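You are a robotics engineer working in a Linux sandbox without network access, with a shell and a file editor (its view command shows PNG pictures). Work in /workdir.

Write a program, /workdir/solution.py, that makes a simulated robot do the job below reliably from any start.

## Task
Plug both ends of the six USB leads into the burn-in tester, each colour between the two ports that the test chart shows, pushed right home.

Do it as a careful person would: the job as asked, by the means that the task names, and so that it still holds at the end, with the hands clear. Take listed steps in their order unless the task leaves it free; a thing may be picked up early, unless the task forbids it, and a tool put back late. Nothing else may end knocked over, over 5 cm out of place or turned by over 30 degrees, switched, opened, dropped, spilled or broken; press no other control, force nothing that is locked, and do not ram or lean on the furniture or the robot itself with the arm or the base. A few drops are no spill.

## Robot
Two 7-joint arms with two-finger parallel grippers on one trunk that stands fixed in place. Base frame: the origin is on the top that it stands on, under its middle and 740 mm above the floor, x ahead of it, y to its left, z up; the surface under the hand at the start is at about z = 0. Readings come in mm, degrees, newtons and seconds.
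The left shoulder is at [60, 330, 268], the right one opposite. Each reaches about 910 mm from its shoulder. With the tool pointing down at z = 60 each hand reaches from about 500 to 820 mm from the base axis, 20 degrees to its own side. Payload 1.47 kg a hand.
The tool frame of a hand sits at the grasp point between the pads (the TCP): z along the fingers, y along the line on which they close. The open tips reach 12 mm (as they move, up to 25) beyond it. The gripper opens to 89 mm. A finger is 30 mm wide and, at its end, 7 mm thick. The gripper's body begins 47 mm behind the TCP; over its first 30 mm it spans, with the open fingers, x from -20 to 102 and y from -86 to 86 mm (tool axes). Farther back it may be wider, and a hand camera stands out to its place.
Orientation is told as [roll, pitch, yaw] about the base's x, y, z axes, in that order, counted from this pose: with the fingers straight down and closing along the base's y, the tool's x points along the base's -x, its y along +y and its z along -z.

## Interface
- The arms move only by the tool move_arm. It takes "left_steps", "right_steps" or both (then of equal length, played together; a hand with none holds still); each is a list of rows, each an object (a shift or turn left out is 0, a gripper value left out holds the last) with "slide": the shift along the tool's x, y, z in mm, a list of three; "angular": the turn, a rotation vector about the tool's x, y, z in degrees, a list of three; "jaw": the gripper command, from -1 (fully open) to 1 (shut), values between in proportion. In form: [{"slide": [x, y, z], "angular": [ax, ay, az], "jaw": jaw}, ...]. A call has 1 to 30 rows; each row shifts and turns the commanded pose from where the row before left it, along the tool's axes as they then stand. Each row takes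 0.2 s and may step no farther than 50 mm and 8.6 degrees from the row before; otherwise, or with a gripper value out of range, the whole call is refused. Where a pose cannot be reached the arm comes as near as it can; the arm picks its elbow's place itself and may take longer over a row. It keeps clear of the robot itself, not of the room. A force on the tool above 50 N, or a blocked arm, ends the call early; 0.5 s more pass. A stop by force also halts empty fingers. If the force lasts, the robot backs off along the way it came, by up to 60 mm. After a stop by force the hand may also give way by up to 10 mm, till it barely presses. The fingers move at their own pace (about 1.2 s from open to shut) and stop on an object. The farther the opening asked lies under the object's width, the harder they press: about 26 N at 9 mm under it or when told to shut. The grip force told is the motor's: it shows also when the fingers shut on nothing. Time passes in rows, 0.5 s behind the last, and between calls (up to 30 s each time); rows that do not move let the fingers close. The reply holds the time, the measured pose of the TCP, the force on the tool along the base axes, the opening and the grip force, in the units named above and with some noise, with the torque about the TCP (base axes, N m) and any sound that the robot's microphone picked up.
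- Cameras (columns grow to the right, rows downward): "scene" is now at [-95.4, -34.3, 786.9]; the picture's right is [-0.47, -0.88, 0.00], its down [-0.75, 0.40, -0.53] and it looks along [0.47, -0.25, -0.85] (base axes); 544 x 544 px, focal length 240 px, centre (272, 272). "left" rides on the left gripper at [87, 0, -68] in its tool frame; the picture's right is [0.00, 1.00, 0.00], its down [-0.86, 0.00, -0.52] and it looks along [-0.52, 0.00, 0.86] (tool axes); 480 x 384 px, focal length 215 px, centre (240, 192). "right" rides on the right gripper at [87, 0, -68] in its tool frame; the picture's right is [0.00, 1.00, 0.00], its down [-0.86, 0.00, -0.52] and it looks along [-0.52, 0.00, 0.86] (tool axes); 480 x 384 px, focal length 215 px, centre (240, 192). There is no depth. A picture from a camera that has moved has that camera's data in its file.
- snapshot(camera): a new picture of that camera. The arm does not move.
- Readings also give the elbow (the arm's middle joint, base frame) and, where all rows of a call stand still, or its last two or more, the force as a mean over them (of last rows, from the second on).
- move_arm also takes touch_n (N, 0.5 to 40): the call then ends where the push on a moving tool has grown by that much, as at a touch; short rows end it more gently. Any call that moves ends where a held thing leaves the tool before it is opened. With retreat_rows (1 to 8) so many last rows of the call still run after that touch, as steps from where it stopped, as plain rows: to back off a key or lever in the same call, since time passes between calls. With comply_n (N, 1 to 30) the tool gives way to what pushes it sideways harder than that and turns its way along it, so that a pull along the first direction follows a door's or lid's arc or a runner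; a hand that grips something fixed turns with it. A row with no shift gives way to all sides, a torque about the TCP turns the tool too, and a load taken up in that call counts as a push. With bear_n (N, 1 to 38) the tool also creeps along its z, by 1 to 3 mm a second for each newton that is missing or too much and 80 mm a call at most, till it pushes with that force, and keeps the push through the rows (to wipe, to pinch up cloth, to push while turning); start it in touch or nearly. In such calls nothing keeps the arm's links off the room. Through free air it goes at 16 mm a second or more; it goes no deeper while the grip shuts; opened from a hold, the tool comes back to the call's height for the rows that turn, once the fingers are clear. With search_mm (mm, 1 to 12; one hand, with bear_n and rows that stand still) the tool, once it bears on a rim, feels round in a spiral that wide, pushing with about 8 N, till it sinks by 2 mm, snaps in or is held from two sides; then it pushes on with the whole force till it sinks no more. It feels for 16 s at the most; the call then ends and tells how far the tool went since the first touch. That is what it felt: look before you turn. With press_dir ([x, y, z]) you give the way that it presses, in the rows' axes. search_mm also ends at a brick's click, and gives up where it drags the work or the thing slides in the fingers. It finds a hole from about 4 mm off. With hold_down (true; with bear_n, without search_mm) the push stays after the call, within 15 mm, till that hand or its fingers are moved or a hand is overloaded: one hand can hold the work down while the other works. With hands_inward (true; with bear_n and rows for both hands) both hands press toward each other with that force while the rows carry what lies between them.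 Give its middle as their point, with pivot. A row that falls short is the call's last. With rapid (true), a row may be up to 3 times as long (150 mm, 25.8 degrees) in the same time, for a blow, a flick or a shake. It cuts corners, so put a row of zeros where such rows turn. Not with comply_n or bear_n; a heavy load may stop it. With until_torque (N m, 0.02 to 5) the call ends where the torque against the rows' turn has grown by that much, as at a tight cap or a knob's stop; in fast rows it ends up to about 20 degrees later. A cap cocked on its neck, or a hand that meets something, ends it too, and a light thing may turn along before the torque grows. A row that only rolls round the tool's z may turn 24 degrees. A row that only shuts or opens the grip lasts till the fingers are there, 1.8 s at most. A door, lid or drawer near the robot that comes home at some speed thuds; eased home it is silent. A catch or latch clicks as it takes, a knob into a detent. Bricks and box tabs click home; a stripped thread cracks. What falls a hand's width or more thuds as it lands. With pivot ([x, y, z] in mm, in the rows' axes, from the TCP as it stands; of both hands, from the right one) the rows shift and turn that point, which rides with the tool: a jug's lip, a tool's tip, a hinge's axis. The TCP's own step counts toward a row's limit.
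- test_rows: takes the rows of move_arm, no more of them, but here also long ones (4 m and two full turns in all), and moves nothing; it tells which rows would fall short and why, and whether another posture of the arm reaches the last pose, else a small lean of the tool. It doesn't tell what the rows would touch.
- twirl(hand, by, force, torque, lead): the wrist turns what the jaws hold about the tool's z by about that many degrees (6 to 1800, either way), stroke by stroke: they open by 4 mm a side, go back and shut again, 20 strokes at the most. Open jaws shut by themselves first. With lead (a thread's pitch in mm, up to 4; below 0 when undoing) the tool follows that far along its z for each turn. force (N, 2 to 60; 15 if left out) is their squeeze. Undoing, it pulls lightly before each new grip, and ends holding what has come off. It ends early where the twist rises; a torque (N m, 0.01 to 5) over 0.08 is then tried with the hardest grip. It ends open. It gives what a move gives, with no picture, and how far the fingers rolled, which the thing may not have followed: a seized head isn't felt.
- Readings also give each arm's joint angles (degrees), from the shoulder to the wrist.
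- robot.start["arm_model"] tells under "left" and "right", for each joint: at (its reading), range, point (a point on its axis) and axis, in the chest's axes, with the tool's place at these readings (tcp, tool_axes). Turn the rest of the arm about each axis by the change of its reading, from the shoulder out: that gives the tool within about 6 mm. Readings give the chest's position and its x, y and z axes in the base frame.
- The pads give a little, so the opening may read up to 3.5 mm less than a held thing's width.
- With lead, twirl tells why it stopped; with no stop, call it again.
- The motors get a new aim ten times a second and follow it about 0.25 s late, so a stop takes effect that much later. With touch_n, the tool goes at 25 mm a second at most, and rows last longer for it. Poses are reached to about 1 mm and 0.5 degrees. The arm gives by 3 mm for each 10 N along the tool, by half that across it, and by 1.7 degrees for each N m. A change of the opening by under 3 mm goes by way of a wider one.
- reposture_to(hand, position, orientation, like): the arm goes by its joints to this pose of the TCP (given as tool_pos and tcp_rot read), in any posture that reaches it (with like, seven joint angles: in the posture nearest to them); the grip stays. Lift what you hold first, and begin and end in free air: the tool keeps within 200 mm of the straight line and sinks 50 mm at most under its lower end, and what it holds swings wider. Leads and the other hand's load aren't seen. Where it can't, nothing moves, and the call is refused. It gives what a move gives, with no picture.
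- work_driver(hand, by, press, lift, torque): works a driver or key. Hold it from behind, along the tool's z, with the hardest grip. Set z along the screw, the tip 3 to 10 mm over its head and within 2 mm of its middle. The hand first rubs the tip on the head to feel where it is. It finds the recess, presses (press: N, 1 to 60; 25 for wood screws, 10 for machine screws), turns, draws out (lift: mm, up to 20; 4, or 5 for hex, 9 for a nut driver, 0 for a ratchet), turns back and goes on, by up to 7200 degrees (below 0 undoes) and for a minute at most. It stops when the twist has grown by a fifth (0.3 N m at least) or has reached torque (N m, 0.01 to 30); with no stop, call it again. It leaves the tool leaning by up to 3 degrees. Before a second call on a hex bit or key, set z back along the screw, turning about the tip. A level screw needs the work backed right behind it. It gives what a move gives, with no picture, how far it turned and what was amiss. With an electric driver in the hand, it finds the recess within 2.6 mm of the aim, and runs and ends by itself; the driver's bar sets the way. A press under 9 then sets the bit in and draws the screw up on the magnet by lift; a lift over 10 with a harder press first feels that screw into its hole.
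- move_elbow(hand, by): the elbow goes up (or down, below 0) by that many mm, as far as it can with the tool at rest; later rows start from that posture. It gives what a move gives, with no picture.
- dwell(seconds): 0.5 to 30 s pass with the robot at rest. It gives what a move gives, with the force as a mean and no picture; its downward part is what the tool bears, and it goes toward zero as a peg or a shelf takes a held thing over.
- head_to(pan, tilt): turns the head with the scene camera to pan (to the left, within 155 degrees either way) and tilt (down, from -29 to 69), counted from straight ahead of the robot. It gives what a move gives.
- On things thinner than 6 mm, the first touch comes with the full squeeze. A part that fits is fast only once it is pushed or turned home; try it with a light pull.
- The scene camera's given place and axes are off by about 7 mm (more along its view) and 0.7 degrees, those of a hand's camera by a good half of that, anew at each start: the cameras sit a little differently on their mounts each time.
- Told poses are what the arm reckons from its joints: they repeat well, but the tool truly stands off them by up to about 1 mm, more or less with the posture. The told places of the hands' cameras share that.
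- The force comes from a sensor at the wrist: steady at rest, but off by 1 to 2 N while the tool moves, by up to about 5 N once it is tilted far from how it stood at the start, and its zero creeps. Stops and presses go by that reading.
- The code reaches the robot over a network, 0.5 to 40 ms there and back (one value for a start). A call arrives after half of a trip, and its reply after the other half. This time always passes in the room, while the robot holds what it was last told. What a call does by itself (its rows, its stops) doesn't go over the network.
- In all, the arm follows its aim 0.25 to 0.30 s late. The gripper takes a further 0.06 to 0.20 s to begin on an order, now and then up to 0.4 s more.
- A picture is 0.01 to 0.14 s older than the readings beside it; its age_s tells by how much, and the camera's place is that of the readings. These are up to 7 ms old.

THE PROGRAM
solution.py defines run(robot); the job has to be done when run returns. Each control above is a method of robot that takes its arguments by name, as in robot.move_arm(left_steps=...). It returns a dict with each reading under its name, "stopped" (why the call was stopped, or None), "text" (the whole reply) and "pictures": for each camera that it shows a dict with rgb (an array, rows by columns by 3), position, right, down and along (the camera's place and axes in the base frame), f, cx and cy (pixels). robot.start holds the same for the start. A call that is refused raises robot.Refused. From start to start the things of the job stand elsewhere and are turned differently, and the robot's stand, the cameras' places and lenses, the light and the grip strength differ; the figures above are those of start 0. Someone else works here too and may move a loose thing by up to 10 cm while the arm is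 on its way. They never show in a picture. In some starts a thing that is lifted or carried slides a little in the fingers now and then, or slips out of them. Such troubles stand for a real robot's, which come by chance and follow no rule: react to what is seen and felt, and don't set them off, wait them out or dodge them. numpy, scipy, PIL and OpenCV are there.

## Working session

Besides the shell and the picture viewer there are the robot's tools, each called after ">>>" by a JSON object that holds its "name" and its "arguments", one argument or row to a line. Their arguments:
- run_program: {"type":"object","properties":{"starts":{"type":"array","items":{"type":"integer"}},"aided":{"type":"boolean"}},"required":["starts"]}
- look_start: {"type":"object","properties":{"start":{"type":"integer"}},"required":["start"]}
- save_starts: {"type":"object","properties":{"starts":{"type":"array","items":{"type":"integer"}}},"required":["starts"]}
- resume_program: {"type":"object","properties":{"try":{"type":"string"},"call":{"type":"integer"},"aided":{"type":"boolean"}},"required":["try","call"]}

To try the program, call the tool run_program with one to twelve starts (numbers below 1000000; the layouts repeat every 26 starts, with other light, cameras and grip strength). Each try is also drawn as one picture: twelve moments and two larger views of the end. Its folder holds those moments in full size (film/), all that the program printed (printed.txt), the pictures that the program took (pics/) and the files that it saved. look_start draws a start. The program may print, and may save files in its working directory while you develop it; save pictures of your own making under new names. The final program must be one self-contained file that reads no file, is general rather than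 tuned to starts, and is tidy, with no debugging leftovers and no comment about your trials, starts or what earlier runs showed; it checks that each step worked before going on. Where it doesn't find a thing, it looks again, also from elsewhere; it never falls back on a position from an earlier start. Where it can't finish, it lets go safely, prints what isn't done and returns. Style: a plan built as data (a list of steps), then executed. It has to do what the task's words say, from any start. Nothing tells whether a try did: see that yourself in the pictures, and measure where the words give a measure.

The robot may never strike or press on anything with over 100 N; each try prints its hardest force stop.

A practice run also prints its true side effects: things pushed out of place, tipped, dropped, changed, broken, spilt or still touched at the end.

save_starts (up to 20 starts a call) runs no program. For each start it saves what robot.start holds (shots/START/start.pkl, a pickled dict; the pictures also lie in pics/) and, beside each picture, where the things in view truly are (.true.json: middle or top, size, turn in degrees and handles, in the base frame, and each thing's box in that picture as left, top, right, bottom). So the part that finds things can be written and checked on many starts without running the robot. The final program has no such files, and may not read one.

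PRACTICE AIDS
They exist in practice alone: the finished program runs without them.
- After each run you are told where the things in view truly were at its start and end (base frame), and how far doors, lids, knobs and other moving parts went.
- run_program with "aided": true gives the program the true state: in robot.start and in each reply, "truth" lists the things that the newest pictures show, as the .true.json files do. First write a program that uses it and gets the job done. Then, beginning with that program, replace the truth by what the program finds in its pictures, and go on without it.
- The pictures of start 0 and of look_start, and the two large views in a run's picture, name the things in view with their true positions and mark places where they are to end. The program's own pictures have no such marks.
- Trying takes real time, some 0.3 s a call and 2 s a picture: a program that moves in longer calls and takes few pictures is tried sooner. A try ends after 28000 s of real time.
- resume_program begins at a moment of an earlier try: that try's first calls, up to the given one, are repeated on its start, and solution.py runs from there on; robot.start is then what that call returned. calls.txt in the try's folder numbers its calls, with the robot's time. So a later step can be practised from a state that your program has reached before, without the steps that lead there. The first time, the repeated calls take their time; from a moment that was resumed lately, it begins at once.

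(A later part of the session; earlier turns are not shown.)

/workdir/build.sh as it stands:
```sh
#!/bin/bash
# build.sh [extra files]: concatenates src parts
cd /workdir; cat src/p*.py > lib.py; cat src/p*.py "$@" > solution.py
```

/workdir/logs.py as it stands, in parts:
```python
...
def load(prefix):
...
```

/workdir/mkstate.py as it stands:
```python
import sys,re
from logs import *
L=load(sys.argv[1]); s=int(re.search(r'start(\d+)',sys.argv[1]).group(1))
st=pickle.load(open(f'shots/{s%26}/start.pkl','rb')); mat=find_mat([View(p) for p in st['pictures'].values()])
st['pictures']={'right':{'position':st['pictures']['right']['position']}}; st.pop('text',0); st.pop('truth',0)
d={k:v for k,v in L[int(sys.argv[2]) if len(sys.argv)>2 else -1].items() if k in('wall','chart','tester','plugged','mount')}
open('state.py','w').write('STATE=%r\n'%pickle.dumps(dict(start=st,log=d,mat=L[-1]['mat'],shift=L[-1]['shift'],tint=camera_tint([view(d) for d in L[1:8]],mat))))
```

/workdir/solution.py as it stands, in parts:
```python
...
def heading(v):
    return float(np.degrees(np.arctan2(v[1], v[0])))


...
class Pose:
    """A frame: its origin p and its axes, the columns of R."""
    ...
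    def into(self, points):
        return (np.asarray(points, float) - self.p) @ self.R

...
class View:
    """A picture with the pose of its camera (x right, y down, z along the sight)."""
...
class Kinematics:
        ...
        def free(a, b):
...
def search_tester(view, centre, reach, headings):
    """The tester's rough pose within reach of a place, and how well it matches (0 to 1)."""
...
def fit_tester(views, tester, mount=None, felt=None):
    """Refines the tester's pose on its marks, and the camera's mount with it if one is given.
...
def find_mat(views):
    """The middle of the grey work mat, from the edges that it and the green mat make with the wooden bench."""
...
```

>>> {"name": "run_program", "arguments": {
  "starts": [391,395,396,397,400,402,403,406,410,411,414,415]
}}

```text
start 391: the program ran to its end; ended at 1167 s after 655 calls; force stops 0; side effects: none; picture: runs/051_start391/film.png
truly, at the start (base frame, mm): red usb lead middle [320.0, -153.0, 2.0]; red wide plug middle [460.0, -132.0, 4.0], turned -81.0 degrees; red slim plug middle [182.0, -174.0, 4.0], turned -81.0 degrees; yellow usb lead middle [454.0, -509.0, 2.0]; yellow wide plug middle [594.0, -532.0, 4.0], turned -100.0 degrees; yellow slim plug middle [316.0, -492.0, 4.0], turned -94.0 degrees; green usb lead middle [286.0, -75.0, 2.0]; green wide plug middle [424.0, -41.0, 4.0], turned -76.0 degrees; green slim plug middle [151.0, -109.0, 4.0], turned -76.0 degrees; blue usb lead middle [445.0, -587.0, 2.0]; blue wide plug middle [587.0, -573.0, 4.0], turned -84.0 degrees; blue slim plug middle [306.0, -601.0, 4.0], turned -84.0 degrees; white usb lead middle [397.0, -109.0, 2.0]; white wide plug middle [539.0, -106.0, 4.0], turned -89.0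 degrees; white slim plug middle [257.0, -112.0, 4.0], turned -89.0 degrees; black usb lead middle [376.0, -457.0, 2.0]
truly, at the end (base frame, mm): red usb lead middle [339.0, -245.0, 130.0]; red wide plug middle [323.0, -204.0, 57.0], turned -57.0 degrees; red slim plug middle [322.0, -294.0, 58.0], turned -56.0 degrees; yellow usb lead middle [326.0, -217.0, 130.0]; yellow wide plug middle [343.0, -236.0, 57.0], turned -58.0 degrees; yellow slim plug middle [282.0, -229.0, 58.0], turned -59.0 degrees; green usb lead middle [369.0, -310.0, 133.0]; green wide plug middle [363.0, -268.0, 57.0], turned -57.0 degrees; green slim plug middle [362.0, -359.0, 58.0], turned -57.0 degrees; blue usb lead middle [352.0, -270.0, 132.0]; blue wide plug middle [383.0, -300.0, 57.0], turned -58.0 degrees; blue slim plug middle [302.0, -261.0, 58.0], turned -59.0 degrees; white usb lead middle [402.0, -358.0, 134.0]; white wide plug middle [403.0, -333.0, 57.0], turned -58.0 degrees; white slim plug middle [382.0, -391.0, 58.0], turned -57.0 degrees; black usb lead middle [381.0, -323.0, 84.0]
green lead: pick it up: the arm was stopped (stopped in row 17 (right hand): the held thing left the tool; the commanded pose is now the measured one)

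start 395: the program ran to its end; ended at 1305 s after 731 calls; force stops 0; side effects: none; picture: runs/051_start395/film.png
truly, at the start (base frame, mm): red usb lead middle [388.0, -238.0, 2.0]; red wide plug middle [527.0, -266.0, 4.0], turned -101.0 degrees; red slim plug middle [251.0, -210.0, 4.0], turned -102.0 degrees; yellow usb lead middle [273.0, -535.0, 2.0]; yellow wide plug middle [413.0, -543.0, 4.0], turned -85.0 degrees; green usb lead middle [297.0, -108.0, 2.0]; green wide plug middle [439.0, -102.0, 4.0], turned -88.0 degrees; green slim plug middle [158.0, -114.0, 4.0], turned -88.0 degrees; blue usb lead middle [398.0, -608.0, 2.0]; blue wide plug middle [540.0, -604.0, 4.0], turned -88.0 degrees; blue slim plug middle [258.0, -612.0, 4.0], turned -88.0 degrees; white usb lead middle [286.0, -173.0, 2.0]; white wide plug middle [425.0, -139.0, 4.0], turned -76.0 degrees; white slim plug middle [151.0, -206.0, 4.0], turned -76.0 degrees; black usb lead middle [359.0, -521.0, 3.0]; black wide plug middle [499.0, -497.0, 4.0], turned -81.0 degrees
truly, at the end (base frame, mm): red usb lead middle [402.0, -280.0, 129.0]; red wide plug middle [396.0, -234.0, 57.0], turned -73.0 degrees; red slim plug middle [370.0, -321.0, 58.0], turned -74.0 degrees; yellow usb lead middle [392.0, -255.0, 133.0]; yellow wide plug middle [406.0, -271.0, 57.0], turned -76.0 degrees; yellow slim plug middle [349.0, -247.0, 58.0], turned -75.0 degrees; green usb lead middle [426.0, -362.0, 86.0]; green wide plug middle [416.0, -308.0, 57.0], turned -76.0 degrees; green slim plug middle [390.0, -393.0, 58.0], turned -72.0 degrees; blue usb lead middle [408.0, -301.0, 128.0]; blue wide plug middle [427.0, -344.0, 57.0], turned -75.0 degrees; blue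 slim plug middle [359.0, -283.0, 58.0], turned -76.0 degrees; white usb lead middle [427.0, -405.0, 135.0]; white wide plug middle [437.0, -381.0, 57.0], turned -74.0 degrees; white slim plug middle [400.0, -431.0, 58.0], turned -73.0 degrees; black usb lead middle [429.0, -370.0, 125.0]

start 396: the program ran to its end; ended at 1197 s after 673 calls; force stops 0; side effects: none; picture: runs/051_start396/film.png
truly, at the start (base frame, mm): red usb lead middle [308.0, -240.0, 2.0]; red wide plug middle [450.0, -248.0, 4.0], turned -93.0 degrees; red slim plug middle [168.0, -234.0, 4.0], turned -93.0 degrees; yellow usb lead middle [265.0, -567.0, 2.0]; yellow wide plug middle [407.0, -579.0, 4.0], turned -95.0 degrees; yellow slim plug middle [126.0, -556.0, 4.0], turned -95.0 degrees; green usb lead middle [209.0, -134.0, 2.0]; green wide plug middle [350.0, -153.0, 4.0], turned -98.0 degrees; green slim plug middle [71.0, -115.0, 4.0], turned -98.0 degrees; blue usb lead middle [233.0, -689.0, 2.0]; blue wide plug middle [375.0, -675.0, 4.0], turned -84.0 degrees; blue slim plug middle [94.0, -703.0, 4.0], turned -84.0 degrees; white usb lead middle [398.0, -180.0, 2.0]; white wide plug middle [540.0, -171.0, 4.0], turned -86.0 degrees; white slim plug middle [259.0, -189.0, 4.0], turned -87.0 degrees; black usb lead middle [296.0, -524.0, 2.0]
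truly, at the end (base frame, mm): red usb lead middle [310.0, -334.0, 77.0]; red wide plug middle [314.0, -275.0, 57.0], turned -88.0 degrees; red slim plug middle [269.0, -353.0, 58.0], turned -89.0 degrees; yellow usb lead middle [306.0, -289.0, 132.0]; yellow wide plug middle [316.0, -313.0, 57.0], turned -88.0 degrees; yellow slim plug middle [266.0, -276.0, 58.0], turned -89.0 degrees; green usb lead middle [314.0, -407.0, 94.0]; green wide plug middle [317.0, -351.0, 57.0], turned -89.0 degrees; green slim plug middle [271.0, -429.0, 58.0], turned -87.0 degrees; blue usb lead middle [311.0, -343.0, 128.0]; blue wide plug middle [319.0, -389.0, 57.0], turned -89.0 degrees; blue slim plug middle [268.0, -314.0, 58.0], turned -88.0 degrees; white usb lead middle [309.0, -452.0, 133.0]; white wide plug middle [320.0, -427.0, 57.0], turned -87.0 degrees; white slim plug middle [272.0, -467.0, 58.0], turned -87.0 degrees; black usb lead middle [309.0, -415.0, 103.0]

start 397: the program ran to its end; ended at 1209 s after 702 calls; force stops 0; side effects: none; picture: runs/051_start397/film.png
truly, at the start (base frame, mm): red usb lead middle [326.0, -18.0, 2.0]; red wide plug middle [467.0, -5.0, 4.0], turned -88.0 degrees; red slim plug middle [186.0, -27.0, 4.0], turned -88.0 degrees; yellow usb lead middle [337.0, -379.0, 4.0]; yellow wide plug middle [476.0, -407.0, 4.0], turned -100.0 degrees; green usb lead middle [256.0, 25.0, 2.0]; green wide plug middle [392.0, 65.0, 4.0], turned -73.0 degrees; green slim plug middle [122.0, -16.0, 4.0], turned -73.0 degrees; blue usb lead middle [449.0, -468.0, 2.0]; blue wide plug middle [591.0, -463.0, 4.0], turned -88.0 degrees; blue slim plug middle [309.0, -472.0, 4.0], turned -88.0 degrees; white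 usb lead middle [369.0, -24.0, 3.0]; white wide plug middle [506.0, -57.0, 4.0], turned -97.0 degrees; white slim plug middle [237.0, 19.0, 6.0], turned -109.0 degrees; black usb lead middle [391.0, -381.0, 2.0]; black wide plug middle [529.0, -346.0, 4.0], turned -79.0 degrees
truly, at the end (base frame, mm): red usb lead middle [406.0, -184.0, 129.0]; red wide plug middle [418.0, -139.0, 57.0], turned -100.0 degrees; red slim plug middle [358.0, -206.0, 58.0], turned -101.0 degrees; yellow usb lead middle [405.0, -149.0, 133.0]; yellow wide plug middle [412.0, -177.0, 57.0], turned -101.0 degrees; yellow slim plug middle [370.0, -131.0, 58.0], turned -100.0 degrees; green usb lead middle [390.0, -255.0, 130.0]; green wide plug middle [405.0, -214.0, 57.0], turned -98.0 degrees; green slim plug middle [344.0, -281.0, 58.0], turned -98.0 degrees; blue usb lead middle [401.0, -206.0, 128.0]; blue wide plug middle [398.0, -251.0, 57.0], turned -101.0 degrees; blue slim plug middle [364.0, -168.0, 58.0], turned -101.0 degrees; white usb lead middle [382.0, -311.0, 131.0]; white wide plug middle [392.0, -289.0, 57.0], turned -100.0 degrees; white slim plug middle [338.0, -318.0, 58.0], turned -100.0 degrees; black usb lead middle [387.0, -281.0, 128.0]

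start 400: the program ran to its end; ended at 158 s after 107 calls; force stops 0; side effects: none; picture: runs/051_start400/film.png
truly, at the start (base frame, mm): red usb lead middle [326.0, -16.0, 2.0]; red wide plug middle [468.0, -19.0, 4.0], turned -88.0 degrees; red slim plug middle [189.0, 4.0, 4.0], turned -101.0 degrees; yellow usb lead middle [300.0, -389.0, 2.0]; yellow wide plug middle [442.0, -397.0, 4.0], turned -94.0 degrees; green usb lead middle [350.0, 65.0, 2.0]; green wide plug middle [492.0, 79.0, 4.0], turned -84.0 degrees; green slim plug middle [211.0, 51.0, 4.0], turned -84.0 degrees; blue usb lead middle [382.0, -434.0, 2.0]; blue wide plug middle [525.0, -435.0, 4.0], turned -90.0 degrees; blue slim plug middle [243.0, -433.0, 4.0], turned -90.0 degrees; white usb lead middle [393.0, -6.0, 3.0]; white wide plug middle [535.0, 1.0, 4.0], turned -90.0 degrees; white slim plug middle [258.0, -35.0, 4.0], turned -71.0 degrees; black usb lead middle [443.0, -379.0, 2.0]; black wide plug middle [584.0, -394.0, 4.0], turned -96.0 degrees
truly, at the end (base frame, mm): red usb lead middle [326.0, -16.0, 2.0]; red wide plug middle [468.0, -19.0, 4.0], turned -88.0 degrees; red slim plug middle [189.0, 4.0, 4.0], turned -101.0 degrees; yellow usb lead middle [300.0, -389.0, 2.0]; yellow wide plug middle [442.0, -397.0, 4.0], turned -94.0 degrees; yellow slim plug middle [161.0, -380.0, 4.0], turned -94.0 degrees; green usb lead middle [350.0, 65.0, 2.0]; green wide plug middle [492.0, 79.0, 4.0], turned -84.0 degrees; green slim plug middle [211.0, 51.0, 4.0], turned -84.0 degrees; blue usb lead middle [382.0, -434.0, 2.0]; blue wide plug middle [525.0, -435.0, 4.0], turned -90.0 degrees; blue slim plug middle [243.0, -433.0, 4.0], turned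 -90.0 degrees; white usb lead middle [393.0, -6.0, 3.0]; white wide plug middle [535.0, 1.0, 4.0], turned -90.0 degrees; white slim plug middle [258.0, -35.0, 4.0], turned -71.0 degrees; black usb lead middle [443.0, -379.0, 2.0]
measure the tester: the tester's marks are not clear
measure the tester: the tester's marks are not clear
measure the tester: the tester's marks are not clear
Not done: no lead is plugged in.

start 402: the program ran to its end; ended at 1438 s after 837 calls; force stops 0; side effects: none; picture: runs/051_start402/film.png
truly, at the start (base frame, mm): red usb lead middle [323.0, -60.0, 2.0]; red wide plug middle [464.0, -39.0, 4.0], turned -83.0 degrees; red slim plug middle [188.0, -93.0, 4.0], turned -73.0 degrees; yellow usb lead middle [322.0, -387.0, 3.0]; yellow wide plug middle [455.0, -425.0, 4.0], turned -92.0 degrees; green usb lead middle [354.0, 72.0, 2.0]; green wide plug middle [496.0, 70.0, 4.0], turned -90.0 degrees; green slim plug middle [215.0, 73.0, 4.0], turned -90.0 degrees; blue usb lead middle [322.0, -367.0, 2.0]; blue wide plug middle [464.0, -382.0, 4.0], turned -102.0 degrees; white usb lead middle [387.0, 5.0, 2.0]; white wide plug middle [529.0, -6.0, 4.0], turned -94.0 degrees; white slim plug middle [248.0, 15.0, 4.0], turned -94.0 degrees; black usb lead middle [384.0, -346.0, 4.0]; black wide plug middle [522.0, -312.0, 4.0], turned -74.0 degrees; black slim plug middle [257.0, -397.0, 4.0], turned -59.0 degrees
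truly, at the end (base frame, mm): red usb lead middle [416.0, -155.0, 129.0]; red wide plug middle [439.0, -113.0, 57.0], turned -110.0 degrees; red slim plug middle [367.0, -167.0, 58.0], turned -109.0 degrees; yellow usb lead middle [430.0, -124.0, 130.0]; yellow wide plug middle [426.0, -149.0, 57.0], turned -111.0 degrees; yellow slim plug middle [394.0, -96.0, 58.0], turned -112.0 degrees; green usb lead middle [388.0, -216.0, 132.0]; green wide plug middle [412.0, -184.0, 57.0], turned -109.0 degrees; green slim plug middle [340.0, -238.0, 58.0], turned -110.0 degrees; blue usb lead middle [402.0, -185.0, 132.0]; blue wide plug middle [399.0, -220.0, 57.0], turned -113.0 degrees; blue slim plug middle [381.0, -131.0, 58.0], turned -112.0 degrees; white usb lead middle [373.0, -271.0, 130.0]; white wide plug middle [385.0, -255.0, 57.0], turned -110.0 degrees; white slim plug middle [326.0, -273.0, 58.0], turned -110.0 degrees; black usb lead middle [369.0, -249.0, 133.0]
white lead: pick it up: the arm was stopped (stopped in row 11 (right hand): the held thing left the tool; the commanded pose is now the measured one)
black lead: pick it up: the arm has no room for it
blue lead: bring the slim plug within reach: the arm has no room for it

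start 403: the program ran to its end; ended at 1396 s after 781 calls; force stops 0; side effects: none; picture: runs/051_start403/film.png
truly, at the start (base frame, mm): red usb lead middle [314.0, -233.0, 2.0]; red wide plug middle [454.0, -203.0, 4.0], turned -78.0 degrees; red slim plug middle [178.0, -262.0, 4.0], turned -78.0 degrees; yellow usb lead middle [287.0, -485.0, 3.0]; yellow wide plug middle [427.0, -504.0, 4.0], turned -94.0 degrees; green usb lead middle [270.0, -15.0, 2.0]; green wide plug middle [410.0, -41.0, 4.0], turned -101.0 degrees; green slim plug middle [133.0, 11.0, 4.0], turned -101.0 degrees; blue usb lead middle [435.0, -559.0, 2.0]; blue wide plug middle [577.0, -548.0, 4.0], turned -86.0 degrees; white usb lead middle [384.0, -62.0, 2.0]; white wide plug middle [518.0, -13.0, 4.0], turned -70.0 degrees; white slim plug middle [252.0, -109.0, 4.0], turned -70.0 degrees; black usb lead middle [316.0, -495.0, 2.0]; black wide plug middle [453.0, -456.0, 4.0], turned -81.0 degrees; test chart middle [610.0, -272.0, 133.0], turned -91.0 degrees
truly, at the end (base frame, mm): red usb lead middle [349.0, -245.0, 124.0]; red wide plug middle [340.0, -191.0, 57.0], turned -80.0 degrees; red slim plug middle [307.0, -275.0, 58.0], turned -79.0 degrees; yellow usb lead middle [326.0, -182.0, 93.0]; yellow wide plug middle [347.0, -228.0, 57.0], turned -81.0 degrees; yellow slim plug middle [293.0, -200.0, 58.0], turned -77.0 degrees; green usb lead middle [351.0, -315.0, 131.0]; green wide plug middle [354.0, -266.0, 57.0], turned -80.0 degrees; green slim plug middle [320.0, -349.0, 58.0], turned -78.0 degrees; blue usb lead middle [349.0, -255.0, 124.0]; blue wide plug middle [361.0, -303.0, 57.0], turned -80.0 degrees; blue slim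 plug middle [299.0, -237.0, 58.0], turned -80.0 degrees; white usb lead middle [359.0, -363.0, 134.0]; white wide plug middle [368.0, -340.0, 57.0], turned -79.0 degrees; white slim plug middle [327.0, -387.0, 58.0], turned -78.0 degrees; black usb lead middle [349.0, -319.0, 86.0]

start 406: the program ran to its end; ended at 1149 s after 633 calls; force stops 0; side effects: none; picture: runs/051_start406/film.png
truly, at the start (base frame, mm): red usb lead middle [295.0, -128.0, 2.0]; red wide plug middle [436.0, -111.0, 4.0], turned -83.0 degrees; yellow usb lead middle [301.0, -517.0, 2.0]; yellow wide plug middle [442.0, -535.0, 4.0], turned -97.0 degrees; green usb lead middle [444.0, -8.0, 2.0]; green wide plug middle [579.0, 36.0, 4.0], turned -69.0 degrees; green slim plug middle [309.0, -44.0, 4.0], turned -74.0 degrees; blue usb lead middle [419.0, -559.0, 2.0]; blue wide plug middle [561.0, -575.0, 4.0], turned -96.0 degrees; blue slim plug middle [280.0, -544.0, 4.0], turned -96.0 degrees; white usb lead middle [355.0, -70.0, 2.0]; white wide plug middle [497.0, -59.0, 4.0], turned -85.0 degrees; white slim plug middle [216.0, -82.0, 4.0], turned -85.0 degrees; black usb lead middle [318.0, -374.0, 2.0]; black wide plug middle [454.0, -332.0, 4.0], turned -73.0 degrees; plug-in lamp holder middle [445.0, 49.0, 39.0], turned -90.0 degrees
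truly, at the end (base frame, mm): red usb lead middle [353.0, -243.0, 131.0]; red wide plug middle [372.0, -205.0, 57.0], turned -107.0 degrees; red slim plug middle [304.0, -264.0, 58.0], turned -104.0 degrees; yellow usb lead middle [363.0, -215.0, 131.0]; yellow wide plug middle [361.0, -242.0, 57.0], turned -107.0 degrees; yellow slim plug middle [325.0, -191.0, 58.0], turned -107.0 degrees; green usb lead middle [327.0, -309.0, 131.0]; green wide plug middle [350.0, -278.0, 57.0], turned -107.0 degrees; green slim plug middle [282.0, -337.0, 58.0], turned -105.0 degrees; blue usb lead middle [341.0, -274.0, 132.0]; blue wide plug middle [340.0, -314.0, 57.0], turned -106.0 degrees; blue slim plug middle [315.0, -228.0, 58.0], turned -108.0 degrees; white usb lead middle [313.0, -372.0, 104.0]; white wide plug middle [328.0, -351.0, 57.0], turned -106.0 degrees; white slim plug middle [271.0, -374.0, 58.0], turned -105.0 degrees; black usb lead middle [312.0, -338.0, 132.0]

start 410: the program ran to its end; ended at 1195 s after 705 calls; force stops 0; side effects: none; picture: runs/051_start410/film.png
truly, at the start (base frame, mm): red usb lead middle [341.0, -391.0, 2.0]; red wide plug middle [477.0, -432.0, 4.0], turned -107.0 degrees; red slim plug middle [208.0, -350.0, 4.0], turned -107.0 degrees; yellow usb lead middle [313.0, -619.0, 4.0]; yellow wide plug middle [430.0, -698.0, 4.0], turned -134.0 degrees; yellow slim plug middle [184.0, -570.0, 4.0], turned -106.0 degrees; green usb lead middle [350.0, -188.0, 2.0]; green wide plug middle [492.0, -190.0, 4.0], turned -97.0 degrees; green slim plug middle [210.0, -187.0, 4.0], turned -98.0 degrees; blue usb lead middle [277.0, -725.0, 2.0]; blue wide plug middle [418.0, -749.0, 4.0], turned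 -100.0 degrees; blue slim plug middle [140.0, -702.0, 4.0], turned -100.0 degrees; white usb lead middle [337.0, -191.0, 4.0]; white wide plug middle [466.0, -246.0, 4.0], turned -107.0 degrees; white slim plug middle [211.0, -131.0, 4.0], turned -113.0 degrees; black usb lead middle [369.0, -644.0, 2.0]
truly, at the end (base frame, mm): red usb lead middle [375.0, -381.0, 130.0]; red wide plug middle [386.0, -338.0, 57.0], turned -96.0 degrees; red slim plug middle [330.0, -408.0, 58.0], turned -96.0 degrees; yellow usb lead middle [375.0, -348.0, 132.0]; yellow wide plug middle [382.0, -376.0, 57.0], turned -97.0 degrees; yellow slim plug middle [338.0, -332.0, 58.0], turned -97.0 degrees; green usb lead middle [367.0, -469.0, 123.0]; green wide plug middle [378.0, -414.0, 57.0], turned -97.0 degrees; green slim plug middle [321.0, -484.0, 58.0], turned -96.0 degrees; blue usb lead middle [379.0, -402.0, 124.0]; blue wide plug middle [374.0, -451.0, 57.0], turned -97.0 degrees; blue slim plug middle [334.0, -370.0, 58.0], turned -97.0 degrees; white usb lead middle [354.0, -513.0, 134.0]; white wide plug middle [369.0, -489.0, 57.0], turned -97.0 degrees; white slim plug middle [317.0, -521.0, 58.0], turned -95.0 degrees; black usb lead middle [362.0, -470.0, 87.0]

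start 411: the program ran to its end; ended at 1491 s after 819 calls; force stops 0; side effects: none; picture: runs/051_start411/film.png
truly, at the start (base frame, mm): red usb lead middle [292.0, -106.0, 3.0]; red wide plug middle [426.0, -60.0, 5.0], turned -73.0 degrees; red slim plug middle [161.0, -152.0, 4.0], turned -71.0 degrees; yellow usb lead middle [320.0, -479.0, 2.0]; yellow wide plug middle [462.0, -485.0, 4.0], turned -92.0 degrees; green usb lead middle [371.0, -94.0, 2.0]; green wide plug middle [502.0, -38.0, 4.0], turned -69.0 degrees; blue usb lead middle [460.0, -586.0, 2.0]; blue wide plug middle [602.0, -596.0, 4.0], turned -94.0 degrees; blue slim plug middle [321.0, -576.0, 4.0], turned -94.0 degrees; white usb lead middle [431.0, -83.0, 3.0]; white wide plug middle [572.0, -98.0, 4.0], turned -96.0 degrees; black usb lead middle [253.0, -457.0, 2.0]; black wide plug middle [395.0, -471.0, 4.0], turned -96.0 degrees; small round bulb middle [515.0, 49.0, 44.0], turned -90.0 degrees; plug-in lamp holder middle [445.0, 49.0, 39.0], turned -90.0 degrees
truly, at the end (base frame, mm): red usb lead middle [373.0, -237.0, 129.0]; red wide plug middle [383.0, -195.0, 57.0], turned -95.0 degrees; red slim plug middle [327.0, -265.0, 58.0], turned -94.0 degrees; yellow usb lead middle [388.0, -182.0, 100.0]; yellow wide plug middle [379.0, -232.0, 57.0], turned -97.0 degrees; yellow slim plug middle [336.0, -189.0, 58.0], turned -96.0 degrees; green usb lead middle [354.0, -301.0, 133.0]; green wide plug middle [375.0, -270.0, 57.0], turned -95.0 degrees; green slim plug middle [318.0, -340.0, 58.0], turned -95.0 degrees; blue usb lead middle [366.0, -264.0, 131.0]; blue wide plug middle [371.0, -308.0, 57.0], turned -97.0 degrees; blue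 slim plug middle [331.0, -226.0, 58.0], turned -98.0 degrees; white usb lead middle [353.0, -364.0, 134.0]; white wide plug middle [367.0, -346.0, 57.0], turned -95.0 degrees; white slim plug middle [314.0, -378.0, 58.0], turned -95.0 degrees; black usb lead middle [360.0, -339.0, 129.0]
yellow lead: push the slim plug home: the slim plug turned in the fingers

start 414: the program ran to its end; ended at 1282 s after 719 calls; force stops 0; side effects: none; picture: runs/051_start414/film.png
truly, at the start (base frame, mm): red usb lead middle [249.0, 29.0, 2.0]; red wide plug middle [385.0, -15.0, 4.0], turned -108.0 degrees; red slim plug middle [117.0, 72.0, 4.0], turned -108.0 degrees; yellow usb lead middle [340.0, -358.0, 2.0]; yellow wide plug middle [482.0, -353.0, 4.0], turned -89.0 degrees; green usb lead middle [319.0, 110.0, 2.0]; green wide plug middle [461.0, 115.0, 4.0], turned -88.0 degrees; green slim plug middle [180.0, 105.0, 4.0], turned -88.0 degrees; blue usb lead middle [361.0, -425.0, 2.0]; blue wide plug middle [503.0, -431.0, 4.0], turned -92.0 degrees; white usb lead middle [430.0, 88.0, 2.0]; white wide plug middle [572.0, 92.0, 4.0], turned -89.0 degrees; white slim plug middle [290.0, 85.0, 4.0], turned -89.0 degrees; black usb lead middle [285.0, -359.0, 4.0]; black wide plug middle [421.0, -402.0, 4.0], turned -109.0 degrees; black slim plug middle [152.0, -318.0, 4.0], turned -108.0 degrees
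truly, at the end (base frame, mm): red usb lead middle [309.0, -83.0, 79.0]; red wide plug middle [304.0, -39.0, 57.0], turned -90.0 degrees; red slim plug middle [256.0, -116.0, 58.0], turned -89.0 degrees; yellow usb lead middle [302.0, -39.0, 121.0]; yellow wide plug middle [304.0, -77.0, 57.0], turned -91.0 degrees; yellow slim plug middle [256.0, -39.0, 58.0], turned -88.0 degrees; green usb lead middle [310.0, -162.0, 87.0]; green wide plug middle [304.0, -115.0, 57.0], turned -91.0 degrees; green slim plug middle [256.0, -192.0, 58.0], turned -89.0 degrees; blue usb lead middle [297.0, -109.0, 127.0]; blue wide plug middle [305.0, -153.0, 57.0], turned -90.0 degrees; blue slim plug middle [256.0, -77.0, 58.0], turned -89.0 degrees; white usb lead middle [309.0, -218.0, 119.0]; white wide plug middle [304.0, -191.0, 57.0], turned -90.0 degrees; white slim plug middle [256.0, -230.0, 58.0], turned -89.0 degrees; black usb lead middle [291.0, -170.0, 87.0]

start 415: the program ran to its end; ended at 1394 s after 794 calls; force stops 0; side effects: none; picture: runs/051_start415/film.png
truly, at the start (base frame, mm): red usb lead middle [257.0, -195.0, 2.0]; red wide plug middle [399.0, -181.0, 4.0], turned -84.0 degrees; green usb lead middle [171.0, -123.0, 2.0]; green wide plug middle [303.0, -72.0, 4.0], turned -70.0 degrees; blue usb lead middle [252.0, -592.0, 2.0]; blue wide plug middle [395.0, -587.0, 4.0], turned -88.0 degrees; white usb lead middle [233.0, -114.0, 4.0]; white wide plug middle [374.0, -126.0, 4.0], turned -90.0 degrees; test chart middle [558.0, -387.0, 133.0], turned -90.0 degrees; small round bulb middle [415.0, -1.0, 44.0], turned -90.0 degrees; plug-in lamp holder middle [345.0, -1.0, 39.0], turned -90.0 degrees; lamp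 parts block middle [345.0, -1.0, 14.0], turned -90.0 degrees; heat knob middle [400.0, 83.0, 9.0], turned -90.0 degrees; heat guard middle [275.0, -1.0, 24.0], turned -90.0 degrees; plug nest middle [330.0, 83.0, 6.0], turned -95.0 degrees; burn-in tester middle [295.0, -348.0, 25.0], turned -71.0 degrees
truly, at the end (base frame, mm): red usb lead middle [307.0, -300.0, 78.0]; red wide plug middle [287.0, -250.0, 57.0], turned -70.0 degrees; red slim plug middle [266.0, -338.0, 58.0], turned -72.0 degrees; yellow usb lead middle [290.0, -267.0, 129.0]; yellow wide plug middle [299.0, -286.0, 57.0], turned -72.0 degrees; yellow slim plug middle [241.0, -265.0, 58.0], turned -72.0 degrees; green usb lead middle [316.0, -365.0, 131.0]; green wide plug middle [312.0, -322.0, 57.0], turned -69.0 degrees; green slim plug middle [291.0, -409.0, 58.0], turned -71.0 degrees; blue usb lead middle [301.0, -322.0, 128.0]; blue wide plug middle [324.0, -358.0, 57.0], turned -72.0 degrees; blue slim plug middle [253.0, -301.0, 58.0], turned -73.0 degrees; white usb lead middle [330.0, -417.0, 134.0]; white wide plug middle [336.0, -394.0, 57.0], turned -71.0 degrees; white slim plug middle [302.0, -446.0, 58.0], turned -70.0 degrees; black usb lead middle [327.0, -389.0, 128.0]
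```

```bash
cd /workdir && ls runs/051_start400/pics | head -20; cat runs/051_start400/pics/*right.json | head -c 900; echo; cat src/p4_tester.py; python - <<'E'
import cv2,glob,numpy as np
F=sorted(glob.glob('runs/051_start400/pics/*right.png'))[:12]
ims=[cv2.imread(f) for f in F]
for f,i in zip(F,ims): cv2.putText(i,f[-14:],(3,14),0,.5,(255,0,255),1)
cv2.imwrite('tmp/a.png',np.vstack([np.hstack(ims[i:i+4]) for i in (0,4,8)]))
E
```

```text
000_left.json
000_left.png
000_right.json
000_right.png
000_scene.json
000_scene.png
010_right.json
010_right.png
012_right.json
012_right.png
020_right.json
020_right.png
034_right.json
034_right.png
043_right.json
043_right.png
045_right.json
045_right.png
048_right.json
048_right.png
{"position": [266.2, -382.9, 391.5], "right": [0.0007, 1.0, -0.0002], "down": [0.8556, -0.0004, 0.5177], "along": [0.5177, -0.0006, -0.8556], "f": 215.4, "cx": 240.0, "cy": 192.0, "age_s": 0.04}{"position": [448.9, -194.4, 394.2], "right": [-0.0024, -1.0, -0.0026], "down": [-0.8981, 0.0011, 0.44], "along": [-0.44, 0.0034, -0.8981], "f": 215.4, "cx": 240.0, "cy": 192.0, "age_s": 0.049}{"position": [419.8, -156.5, 223.9], "right": [-0.0033, -1.0, -0.0021], "down": [-0.6929, 0.0008, 0.721], "along": [-0.721, 0.0037, -0.6929], "f": 215.4, "cx": 240.0, "cy": 192.0, "age_s": 0.031}{"position": [274.9, -156.8, 214.7], "right": [0.0021, -1.0, 0.0015], "down": [-0.9998, -0.002, 0.0172], "along": [-0.0172, -0.0016, -0.9998], "f": 215.4, "cx": 240.0, "cy": 192.0, "age_s": 0.035}{"position": [359.4, -171.4, 210.2], "right": [0.7658, -0.6431, -0.0016], "down": [-0.5997, -0.715, 0.3592], "along": [-0.
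# ---------------------------------------------------------------- seeing the tester, the chart and the bench

# The strokes of the tester's labels, about each label's middle.
GLYPHS = {
    "1": ([(-4.5, 4.8), (0.3, 7.3), (0.3, -7)], [(-4.2, -7.1), (4.8, -7.1)]),
    "2": ([(-4.2, 4.7), (-2.7, 7), (0, 7.6), (3, 6.8), (4, 4.2), (2.7, 1.2), (-3, -3.5), (-4.7, -7), (4.7, -7)],),
    "3": ([(-4.2, 5), (-2.5, 7.2), (0, 7.6), (3, 6.8), (3.8, 4.2), (2.5, 1.5), (-0.8, 0.4), (2.8, -0.7), (4.2, -3.5),
           (3, -6.5), (0, -7.3), (-3, -6.6), (-4.5, -4.3)],),
    "4": ([(2.5, -7), (2.5, 7.3), (1.6, 7.3), (-5.3, -3.5), (5.5, -3.5)],),
    "5": ([(4, 7.4), (-3.6, 7.4), (-4.1, 0.8), (0.5, 1.8), (3.5, 0.5), (4.5, -2.5), (3.3, -6.2), (0, -7.3), (-3, -6.6), (-4.3, -4.6)],),
    "6": ([(3.8, 5.5), (2.5, 7.2), (0, 7.6), (-3, 6), (-4.3, 1), (-4, -4), (-2.3, -6.7), (0, -7.3), (3, -6.2), (4.2, -2.8),
           (3.2, 0.5), (0.3, 1.6), (-3.8, -0.8)],),
    "A": ([(-5.8, -7), (-0.1, 7.3), (1.2, 7.3), (6.8, -7)], [(-3.5, -2.7), (4.5, -2.7)]),
    "B": ([(-5.2, 0.3), (3, 0.3), (5.3, 2), (5.7, 4.5), (4.5, 6.7), (2, 7.5), (-5.2, 7.5), (-5.2, -7.1), (3, -7.1), (5.7, -6),
           (6.6, -3.4), (5.6, -0.8), (3, 0.3)],),
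    "C": ([(6.3, 4.8), (4.2, 7), (0.7, 7.7), (-3, 6.7), (-5.5, 3.8), (-6.2, 0), (-5.5, -3.6), (-3, -6.4), (0.7, -7.3),
           (4.3, -6.5), (6.6, -4)],),
    "D": ([(-5.5, 7.4), (-5.5, -7.1), (0.5, -7.1), (3.8, -6), (5.9, -3.3), (6.5, 0.2), (5.9, 3.6), (3.8, 6.3), (0.5, 7.4), (-5.5, 7.4)],),
    "E": ([(5.5, 7.4), (-5, 7.4), (-5, -7.1), (6, -7.1)], [(-5, 0.3), (4.8, 0.3)]),
    "F": ([(5.2, 7.4), (-4.5, 7.4), (-4.5, -7)], [(-4.5, -0.6), (4.9, -0.6)]),
}
LABEL_ROW = 45.0


def face_grid(scale, margin=0.0):
    """Points of the tester's top, `scale` to the mm."""
    half = TESTER_SIZE[:2] / 2 + margin
    return grid(np.arange(-half[0], half[0] + 1e-6, 1 / scale), np.arange(-half[1], half[1] + 1e-6, 1 / scale))


def draw_face(scale, blur):
    """The ink on the tester's top, on `face_grid(scale)`."""
    fine = 8
    ink = np.zeros((int(TESTER_SIZE[1]) * fine + 1, int(TESTER_SIZE[0]) * fine + 1), np.uint8)

    def pixels(points):
        return np.round((np.array(points) + TESTER_SIZE[:2] / 2) * fine).astype(np.int32)

    for kind in (WIDE, SLIM):
        half = np.array(kind.shell[1:]) / 2 + 0.6
        for u, label in zip(PORT_COLUMNS, kind.labels):
            strokes = [pixels(np.array(stroke) + (u, np.sign(kind.row) * LABEL_ROW)) for stroke in GLYPHS[label]]
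            cv2.polylines(ink, strokes, False, 255, int(3.1 * fine))
            cv2.rectangle(ink, pixels((u, kind.row) - half).tolist(), pixels((u, kind.row) + half).tolist(), 255, -1)
    every = int(round(fine / scale))
    return np.ascontiguousarray(cv2.GaussianBlur(ink.astype(np.float32) / 255, (0, 0), blur * fine)[::every, ::every])


COARSE_FACE, FINE_FACE = draw_face(0.5, 2.0), draw_face(2, 0.6)


def inkiness(rgb, size):
    """0 on a plain ground and toward 1 on dark marks narrower than `size` pixels."""
    light = rgb.max(2)
    ground = cv2.morphologyEx(cv2.blur(light, (3, 3)), cv2.MORPH_CLOSE, np.ones((size, size), np.uint8))
    return np.clip(1 - (light + 8) / (ground + 8), 0, 1)


def peak(scores):
    """The best score and its column and row, to a fraction of a pixel."""
    _, best, _, (c, r) = cv2.minMaxLoc(scores)
    place = np.array([c, r], float)
    if 0 < c < scores.shape[1] - 1 and 0 < r < scores.shape[0] - 1:
        for axis, (a, b) in enumerate(((scores[r, c - 1], scores[r, c + 1]), (scores[r - 1, c], scores[r + 1, c]))):
            place[axis] += 0.5 * (b - a) / max(2 * best - a - b, 1e-6)
    return best, place


def search_tester(view, centre, reach, headings):
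    """The tester's rough pose within reach of a place, and how well it matches (0 to 1)."""
    span = np.arange(-reach - 130, reach + 130.1, 2.0)
    points = grid(span + centre[0], span + centre[1], TESTER_SIZE[2])
    ink = cv2.GaussianBlur(inkiness(view.sample(points), 7) * cv2.erode(view.sample(points, view.free), np.ones((5, 5))), (0, 0), 0.8)
    middle, found = (len(span) - 1) / 2, []
    for angle in headings:
        turned = cv2.warpAffine(ink, cv2.getRotationMatrix2D((middle, middle), float(angle), 1), ink.shape)
        turned[::7, ::7] += 0.05    # keeps blank stretches from matching by chance
        score, place = peak(cv2.matchTemplate(turned, COARSE_FACE, cv2.TM_CCOEFF_NORMED))
        offset = turn(Z, angle) @ np.r_[(place - middle) * 2 + TESTER_SIZE[:2] / 2, 0]
        found.append((Pose(offset + (centre[0], centre[1], TESTER_SIZE[2]), turn(Z, angle)), score))
    return max(found, key=lambda pair: pair[1])


def match_marks(view, tester, reach):
    """Labels and ports found within reach of where they should be: their places on the tester and their pixels."""
    scale, margin = 2, 12
    points = tester.out(face_grid(scale, margin))
    ink, shown = inkiness(view.sample(points), 19), view.shows(points)
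    places, pixels = [], []
    for u in PORT_COLUMNS:
        for v, half_u, half_v in ((LABEL_ROW, 11, 11), (-LABEL_ROW, 11, 11), (WIDE.row, 10, 6), (SLIM.row, 9, 5)):
            c, r = int((u - half_u + 120) * scale), int((v - half_v + 60) * scale)
            w, h, spare = 2 * half_u * scale + 1, 2 * half_v * scale + 1, reach * scale
            c1, r1 = c + margin * scale, r + margin * scale
            if not shown[r1:r1 + h, c1:c1 + w].all():
                continue
            window = ink[r1 - spare:r1 + h + spare, c1 - spare:c1 + w + spare]
            score, place = peak(cv2.matchTemplate(window, FINE_FACE[r:r + h, c:c + w], cv2.TM_CCOEFF_NORMED))
            if score > (0.78 if half_v > 10 else 0.88) and np.abs(place - spare).max() < spare and window.max() > 0.3:
                places.append((u, v, 0.0))
                pixels.append(view.project(tester.out(np.r_[(u, v) + (place - spare) / scale, 0])))
    return np.reshape(places, (-1, 3)), np.reshape(pixels, (-1, 2))


def fit_tester(views, tester, mount=None, felt=None):
    """Refines the tester's pose on its marks, and the camera's mount with it if one is given.

    Its top is made to pass through the point `felt`. Gives the pose, the mount and the number of marks that agree.
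    """
    free_mount, agree = mount is not None, 0
    for reach in (8, 3):
        marks = [match_marks(view, tester, reach) for view in views]
        if sum(len(places) for places, _ in marks) < 4:
            return tester, mount, 0

        def posed(x):
            pose = tester.nudged(x[:6])
            return pose if felt is None else pose.shifted(pose.into(felt)[2] * Z)

        def misses(x):
            pose = posed(x)
            if free_mount:
                for view in views:
                    view.pose = view.told.nudged(x[6:])
            return np.concatenate([view.project(pose.out(places)) - pixels for view, (places, pixels) in zip(views, marks)])

        def residuals(x):
            pose = tester.nudged(x[:6])
            upright = np.r_[(pose.p[2] - TESTER_SIZE[2] - 0.3) / 0.8, pose.R[:2, 2] / 0.006]
            return np.r_[misses(x).ravel() / 0.3, upright, x[6:] / np.repeat([4.0, 0.5], 3)[:len(x) - 6]]

        x = least_squares(residuals, np.r_[np.zeros(6), mount if free_mount else []], loss="soft_l1", f_scale=1.5).x
        rows = np.concatenate([places[:, 1] for places, _ in marks])[norm(misses(x)) < 1.2]
        agree = min(len(rows), 2 * np.sum(np.abs(rows) == LABEL_ROW))    # the ports alone would also fit a column farther on
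        tester, mount = posed(x), x[6:] if free_mount else None
    return tester, mount, agree
```

View /workdir/tmp/a.png

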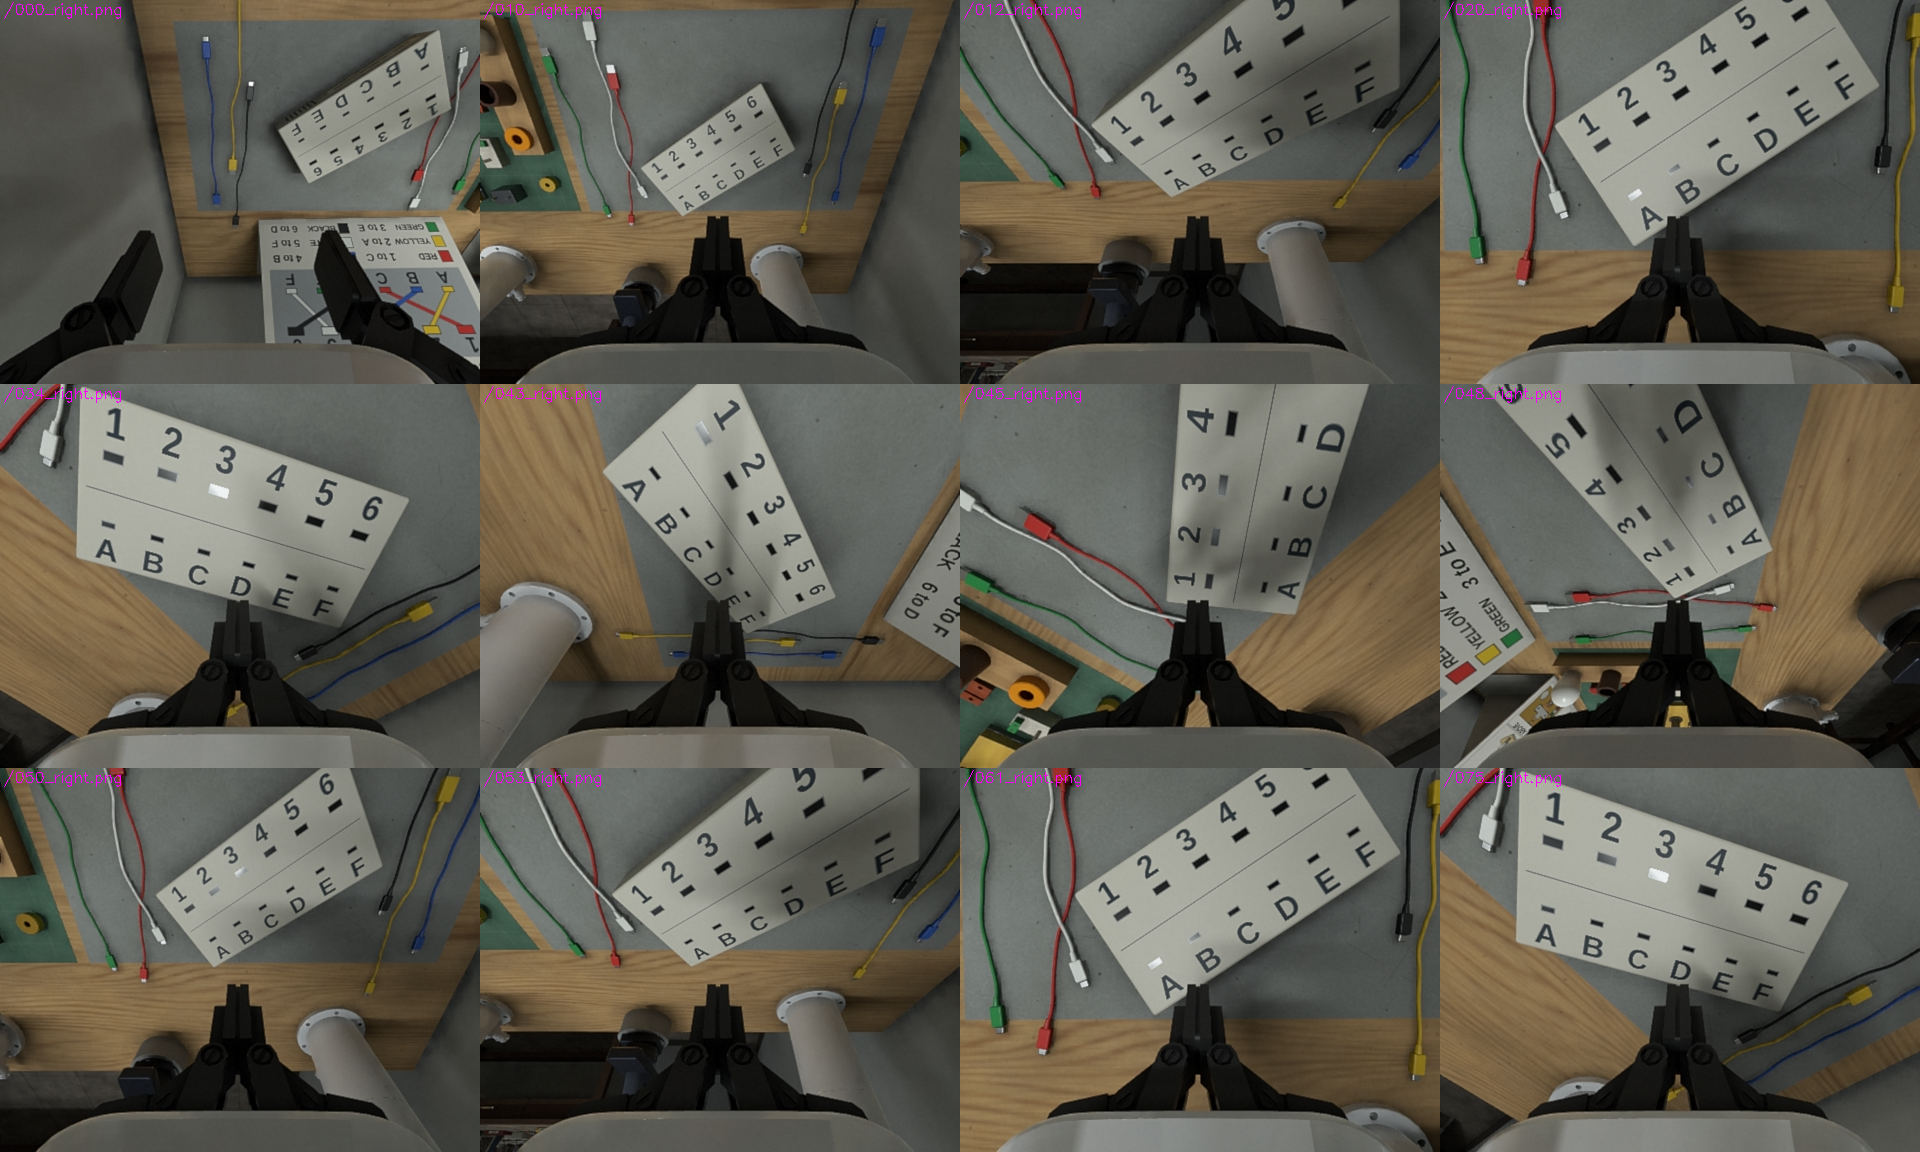

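```bash
cd /workdir && ./build.sh harness.py && cat logs.py && cat > t_400.py <<'E'
import json,glob
from solution import *
def pv(f):
    d=json.load(open(f[:-3]+'json')); d['rgb']=cv2.imread(f)[...,::-1]; d['position']=np.array(d['position']); v=View(d); v.free[335:]=0; v.free[212:,205:270]=0; return v
if __name__=='__main__':
    F=sorted(glob.glob('runs/051_start400/pics/*right.png'))
    mat=find_mat([pv(f) for f in glob.glob('runs/051_start400/pics/000*png')]); print(mat)
    v=pv(F[1]); T,s=search_tester(v,mat,170,range(-150,-29,3)); print(T.p,heading(T.R[:,0]),s)
    for h in range(-66,-50,1):
        T2,s=search_tester(v,mat,170,[h]); print(h,T.into(T2.p),round(s,3))
    V=[pv(f) for f in F[2:9]]
    for k in (-38,0,38):
        t,m=T@Pose(k*X),np.zeros(6)
        for _ in range(2): t,m,a=fit_tester(V,t,m)
        print(k,t.p,heading(t.R[:,0]),m,a)
        for w in V: w.pose=w.told
E
python t_400.py
```

```text
import pickle,glob
from lib import *
def load(prefix):
    run=sorted(glob.glob('runs/%s'%prefix) or glob.glob('runs/%s*'%prefix))[-1]; L=[]
    with open(run+'/log.pkls','rb') as f:
        while True:
            try: L.append(pickle.load(f))
            except EOFError: break
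    files=sorted(glob.glob(run+'/pics/*_right.png'),key=lambda f:int(f.split('/')[-1].split('_')[0]))[-len(L):]
    for d,f in zip(L,files):
        if d['pictures']['right']['rgb'] is None: d['pictures']['right']=Lazy(d['pictures']['right'],file=f)
    return L
class Lazy(dict):
    def __getitem__(s,k): return cv2.imread(s.get('file'))[...,::-1].copy() if k=='rgb' else s.get(k)
def view(d,mount=None):
    v=View(d['pictures']['right'],d['shift'],d['mount'] if mount is None else mount)
    v.free=np.unpackbits(d['free']).reshape(384,480).astype(np.float32); return v
def room(d):
    r=Room(d.get('mat',np.array([d['chart'][0][0]-186,d['wall']+347,0])),0.,Pose(*d['chart']),d['tester'] and Pose(*d['tester']),d['plugged']); return r
def save(f,im): cv2.imwrite(f,np.clip(im[...,::-1] if im.ndim==3 else im,0,255).astype(np.uint8))
np.set_printoptions(precision=1, suppress=True, linewidth=200)
[ 381.  -193.8    0. ]
[ 339.9 -186.7   50. ] -57.0 0.756654679775238
-66 [ -6.1 -77.6   0. ] 0.286
-65 [ -5.5 -77.6   0. ] 0.295
-64 [-39.1  -4.5   0. ] 0.316
-63 [-38.6  -3.2   0. ] 0.351
-62 [-37.6  -1.2   0. ] 0.398
-61 [-37.    0.8   0. ] 0.475
-60 [-36.8   0.6   0. ] 0.567
-59 [-36.8   0.3   0. ] 0.651
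-58 [-36.6  -0.    0. ] 0.721
-57 [0. 0. 0.] 0.757
-56 [-36.6  -0.6   0. ] 0.749
-55 [-36.5  -1.    0. ] 0.695
-54 [-36.3  -1.3   0. ] 0.615
-53 [-36.1  -1.5   0. ] 0.518
-52 [-72.7  -4.2   0. ] 0.431
-51 [-71.8  -5.4   0. ] 0.36
-38 [ 320.6 -156.2   49.5] -56.65006187932128 [ 1.   0.8 -9.5  0.1  0.   0.1] 32
0 [ 341.4 -187.9   49.4] -56.75497051709324 [ 1.2  0.6 -9.3  0.  -0.   0.2] 134
38 [ 362.2 -219.7   49.6] -56.84750042062386 [ 1.2  0.6 -9.1  0.1 -0.   0.3] 24
```

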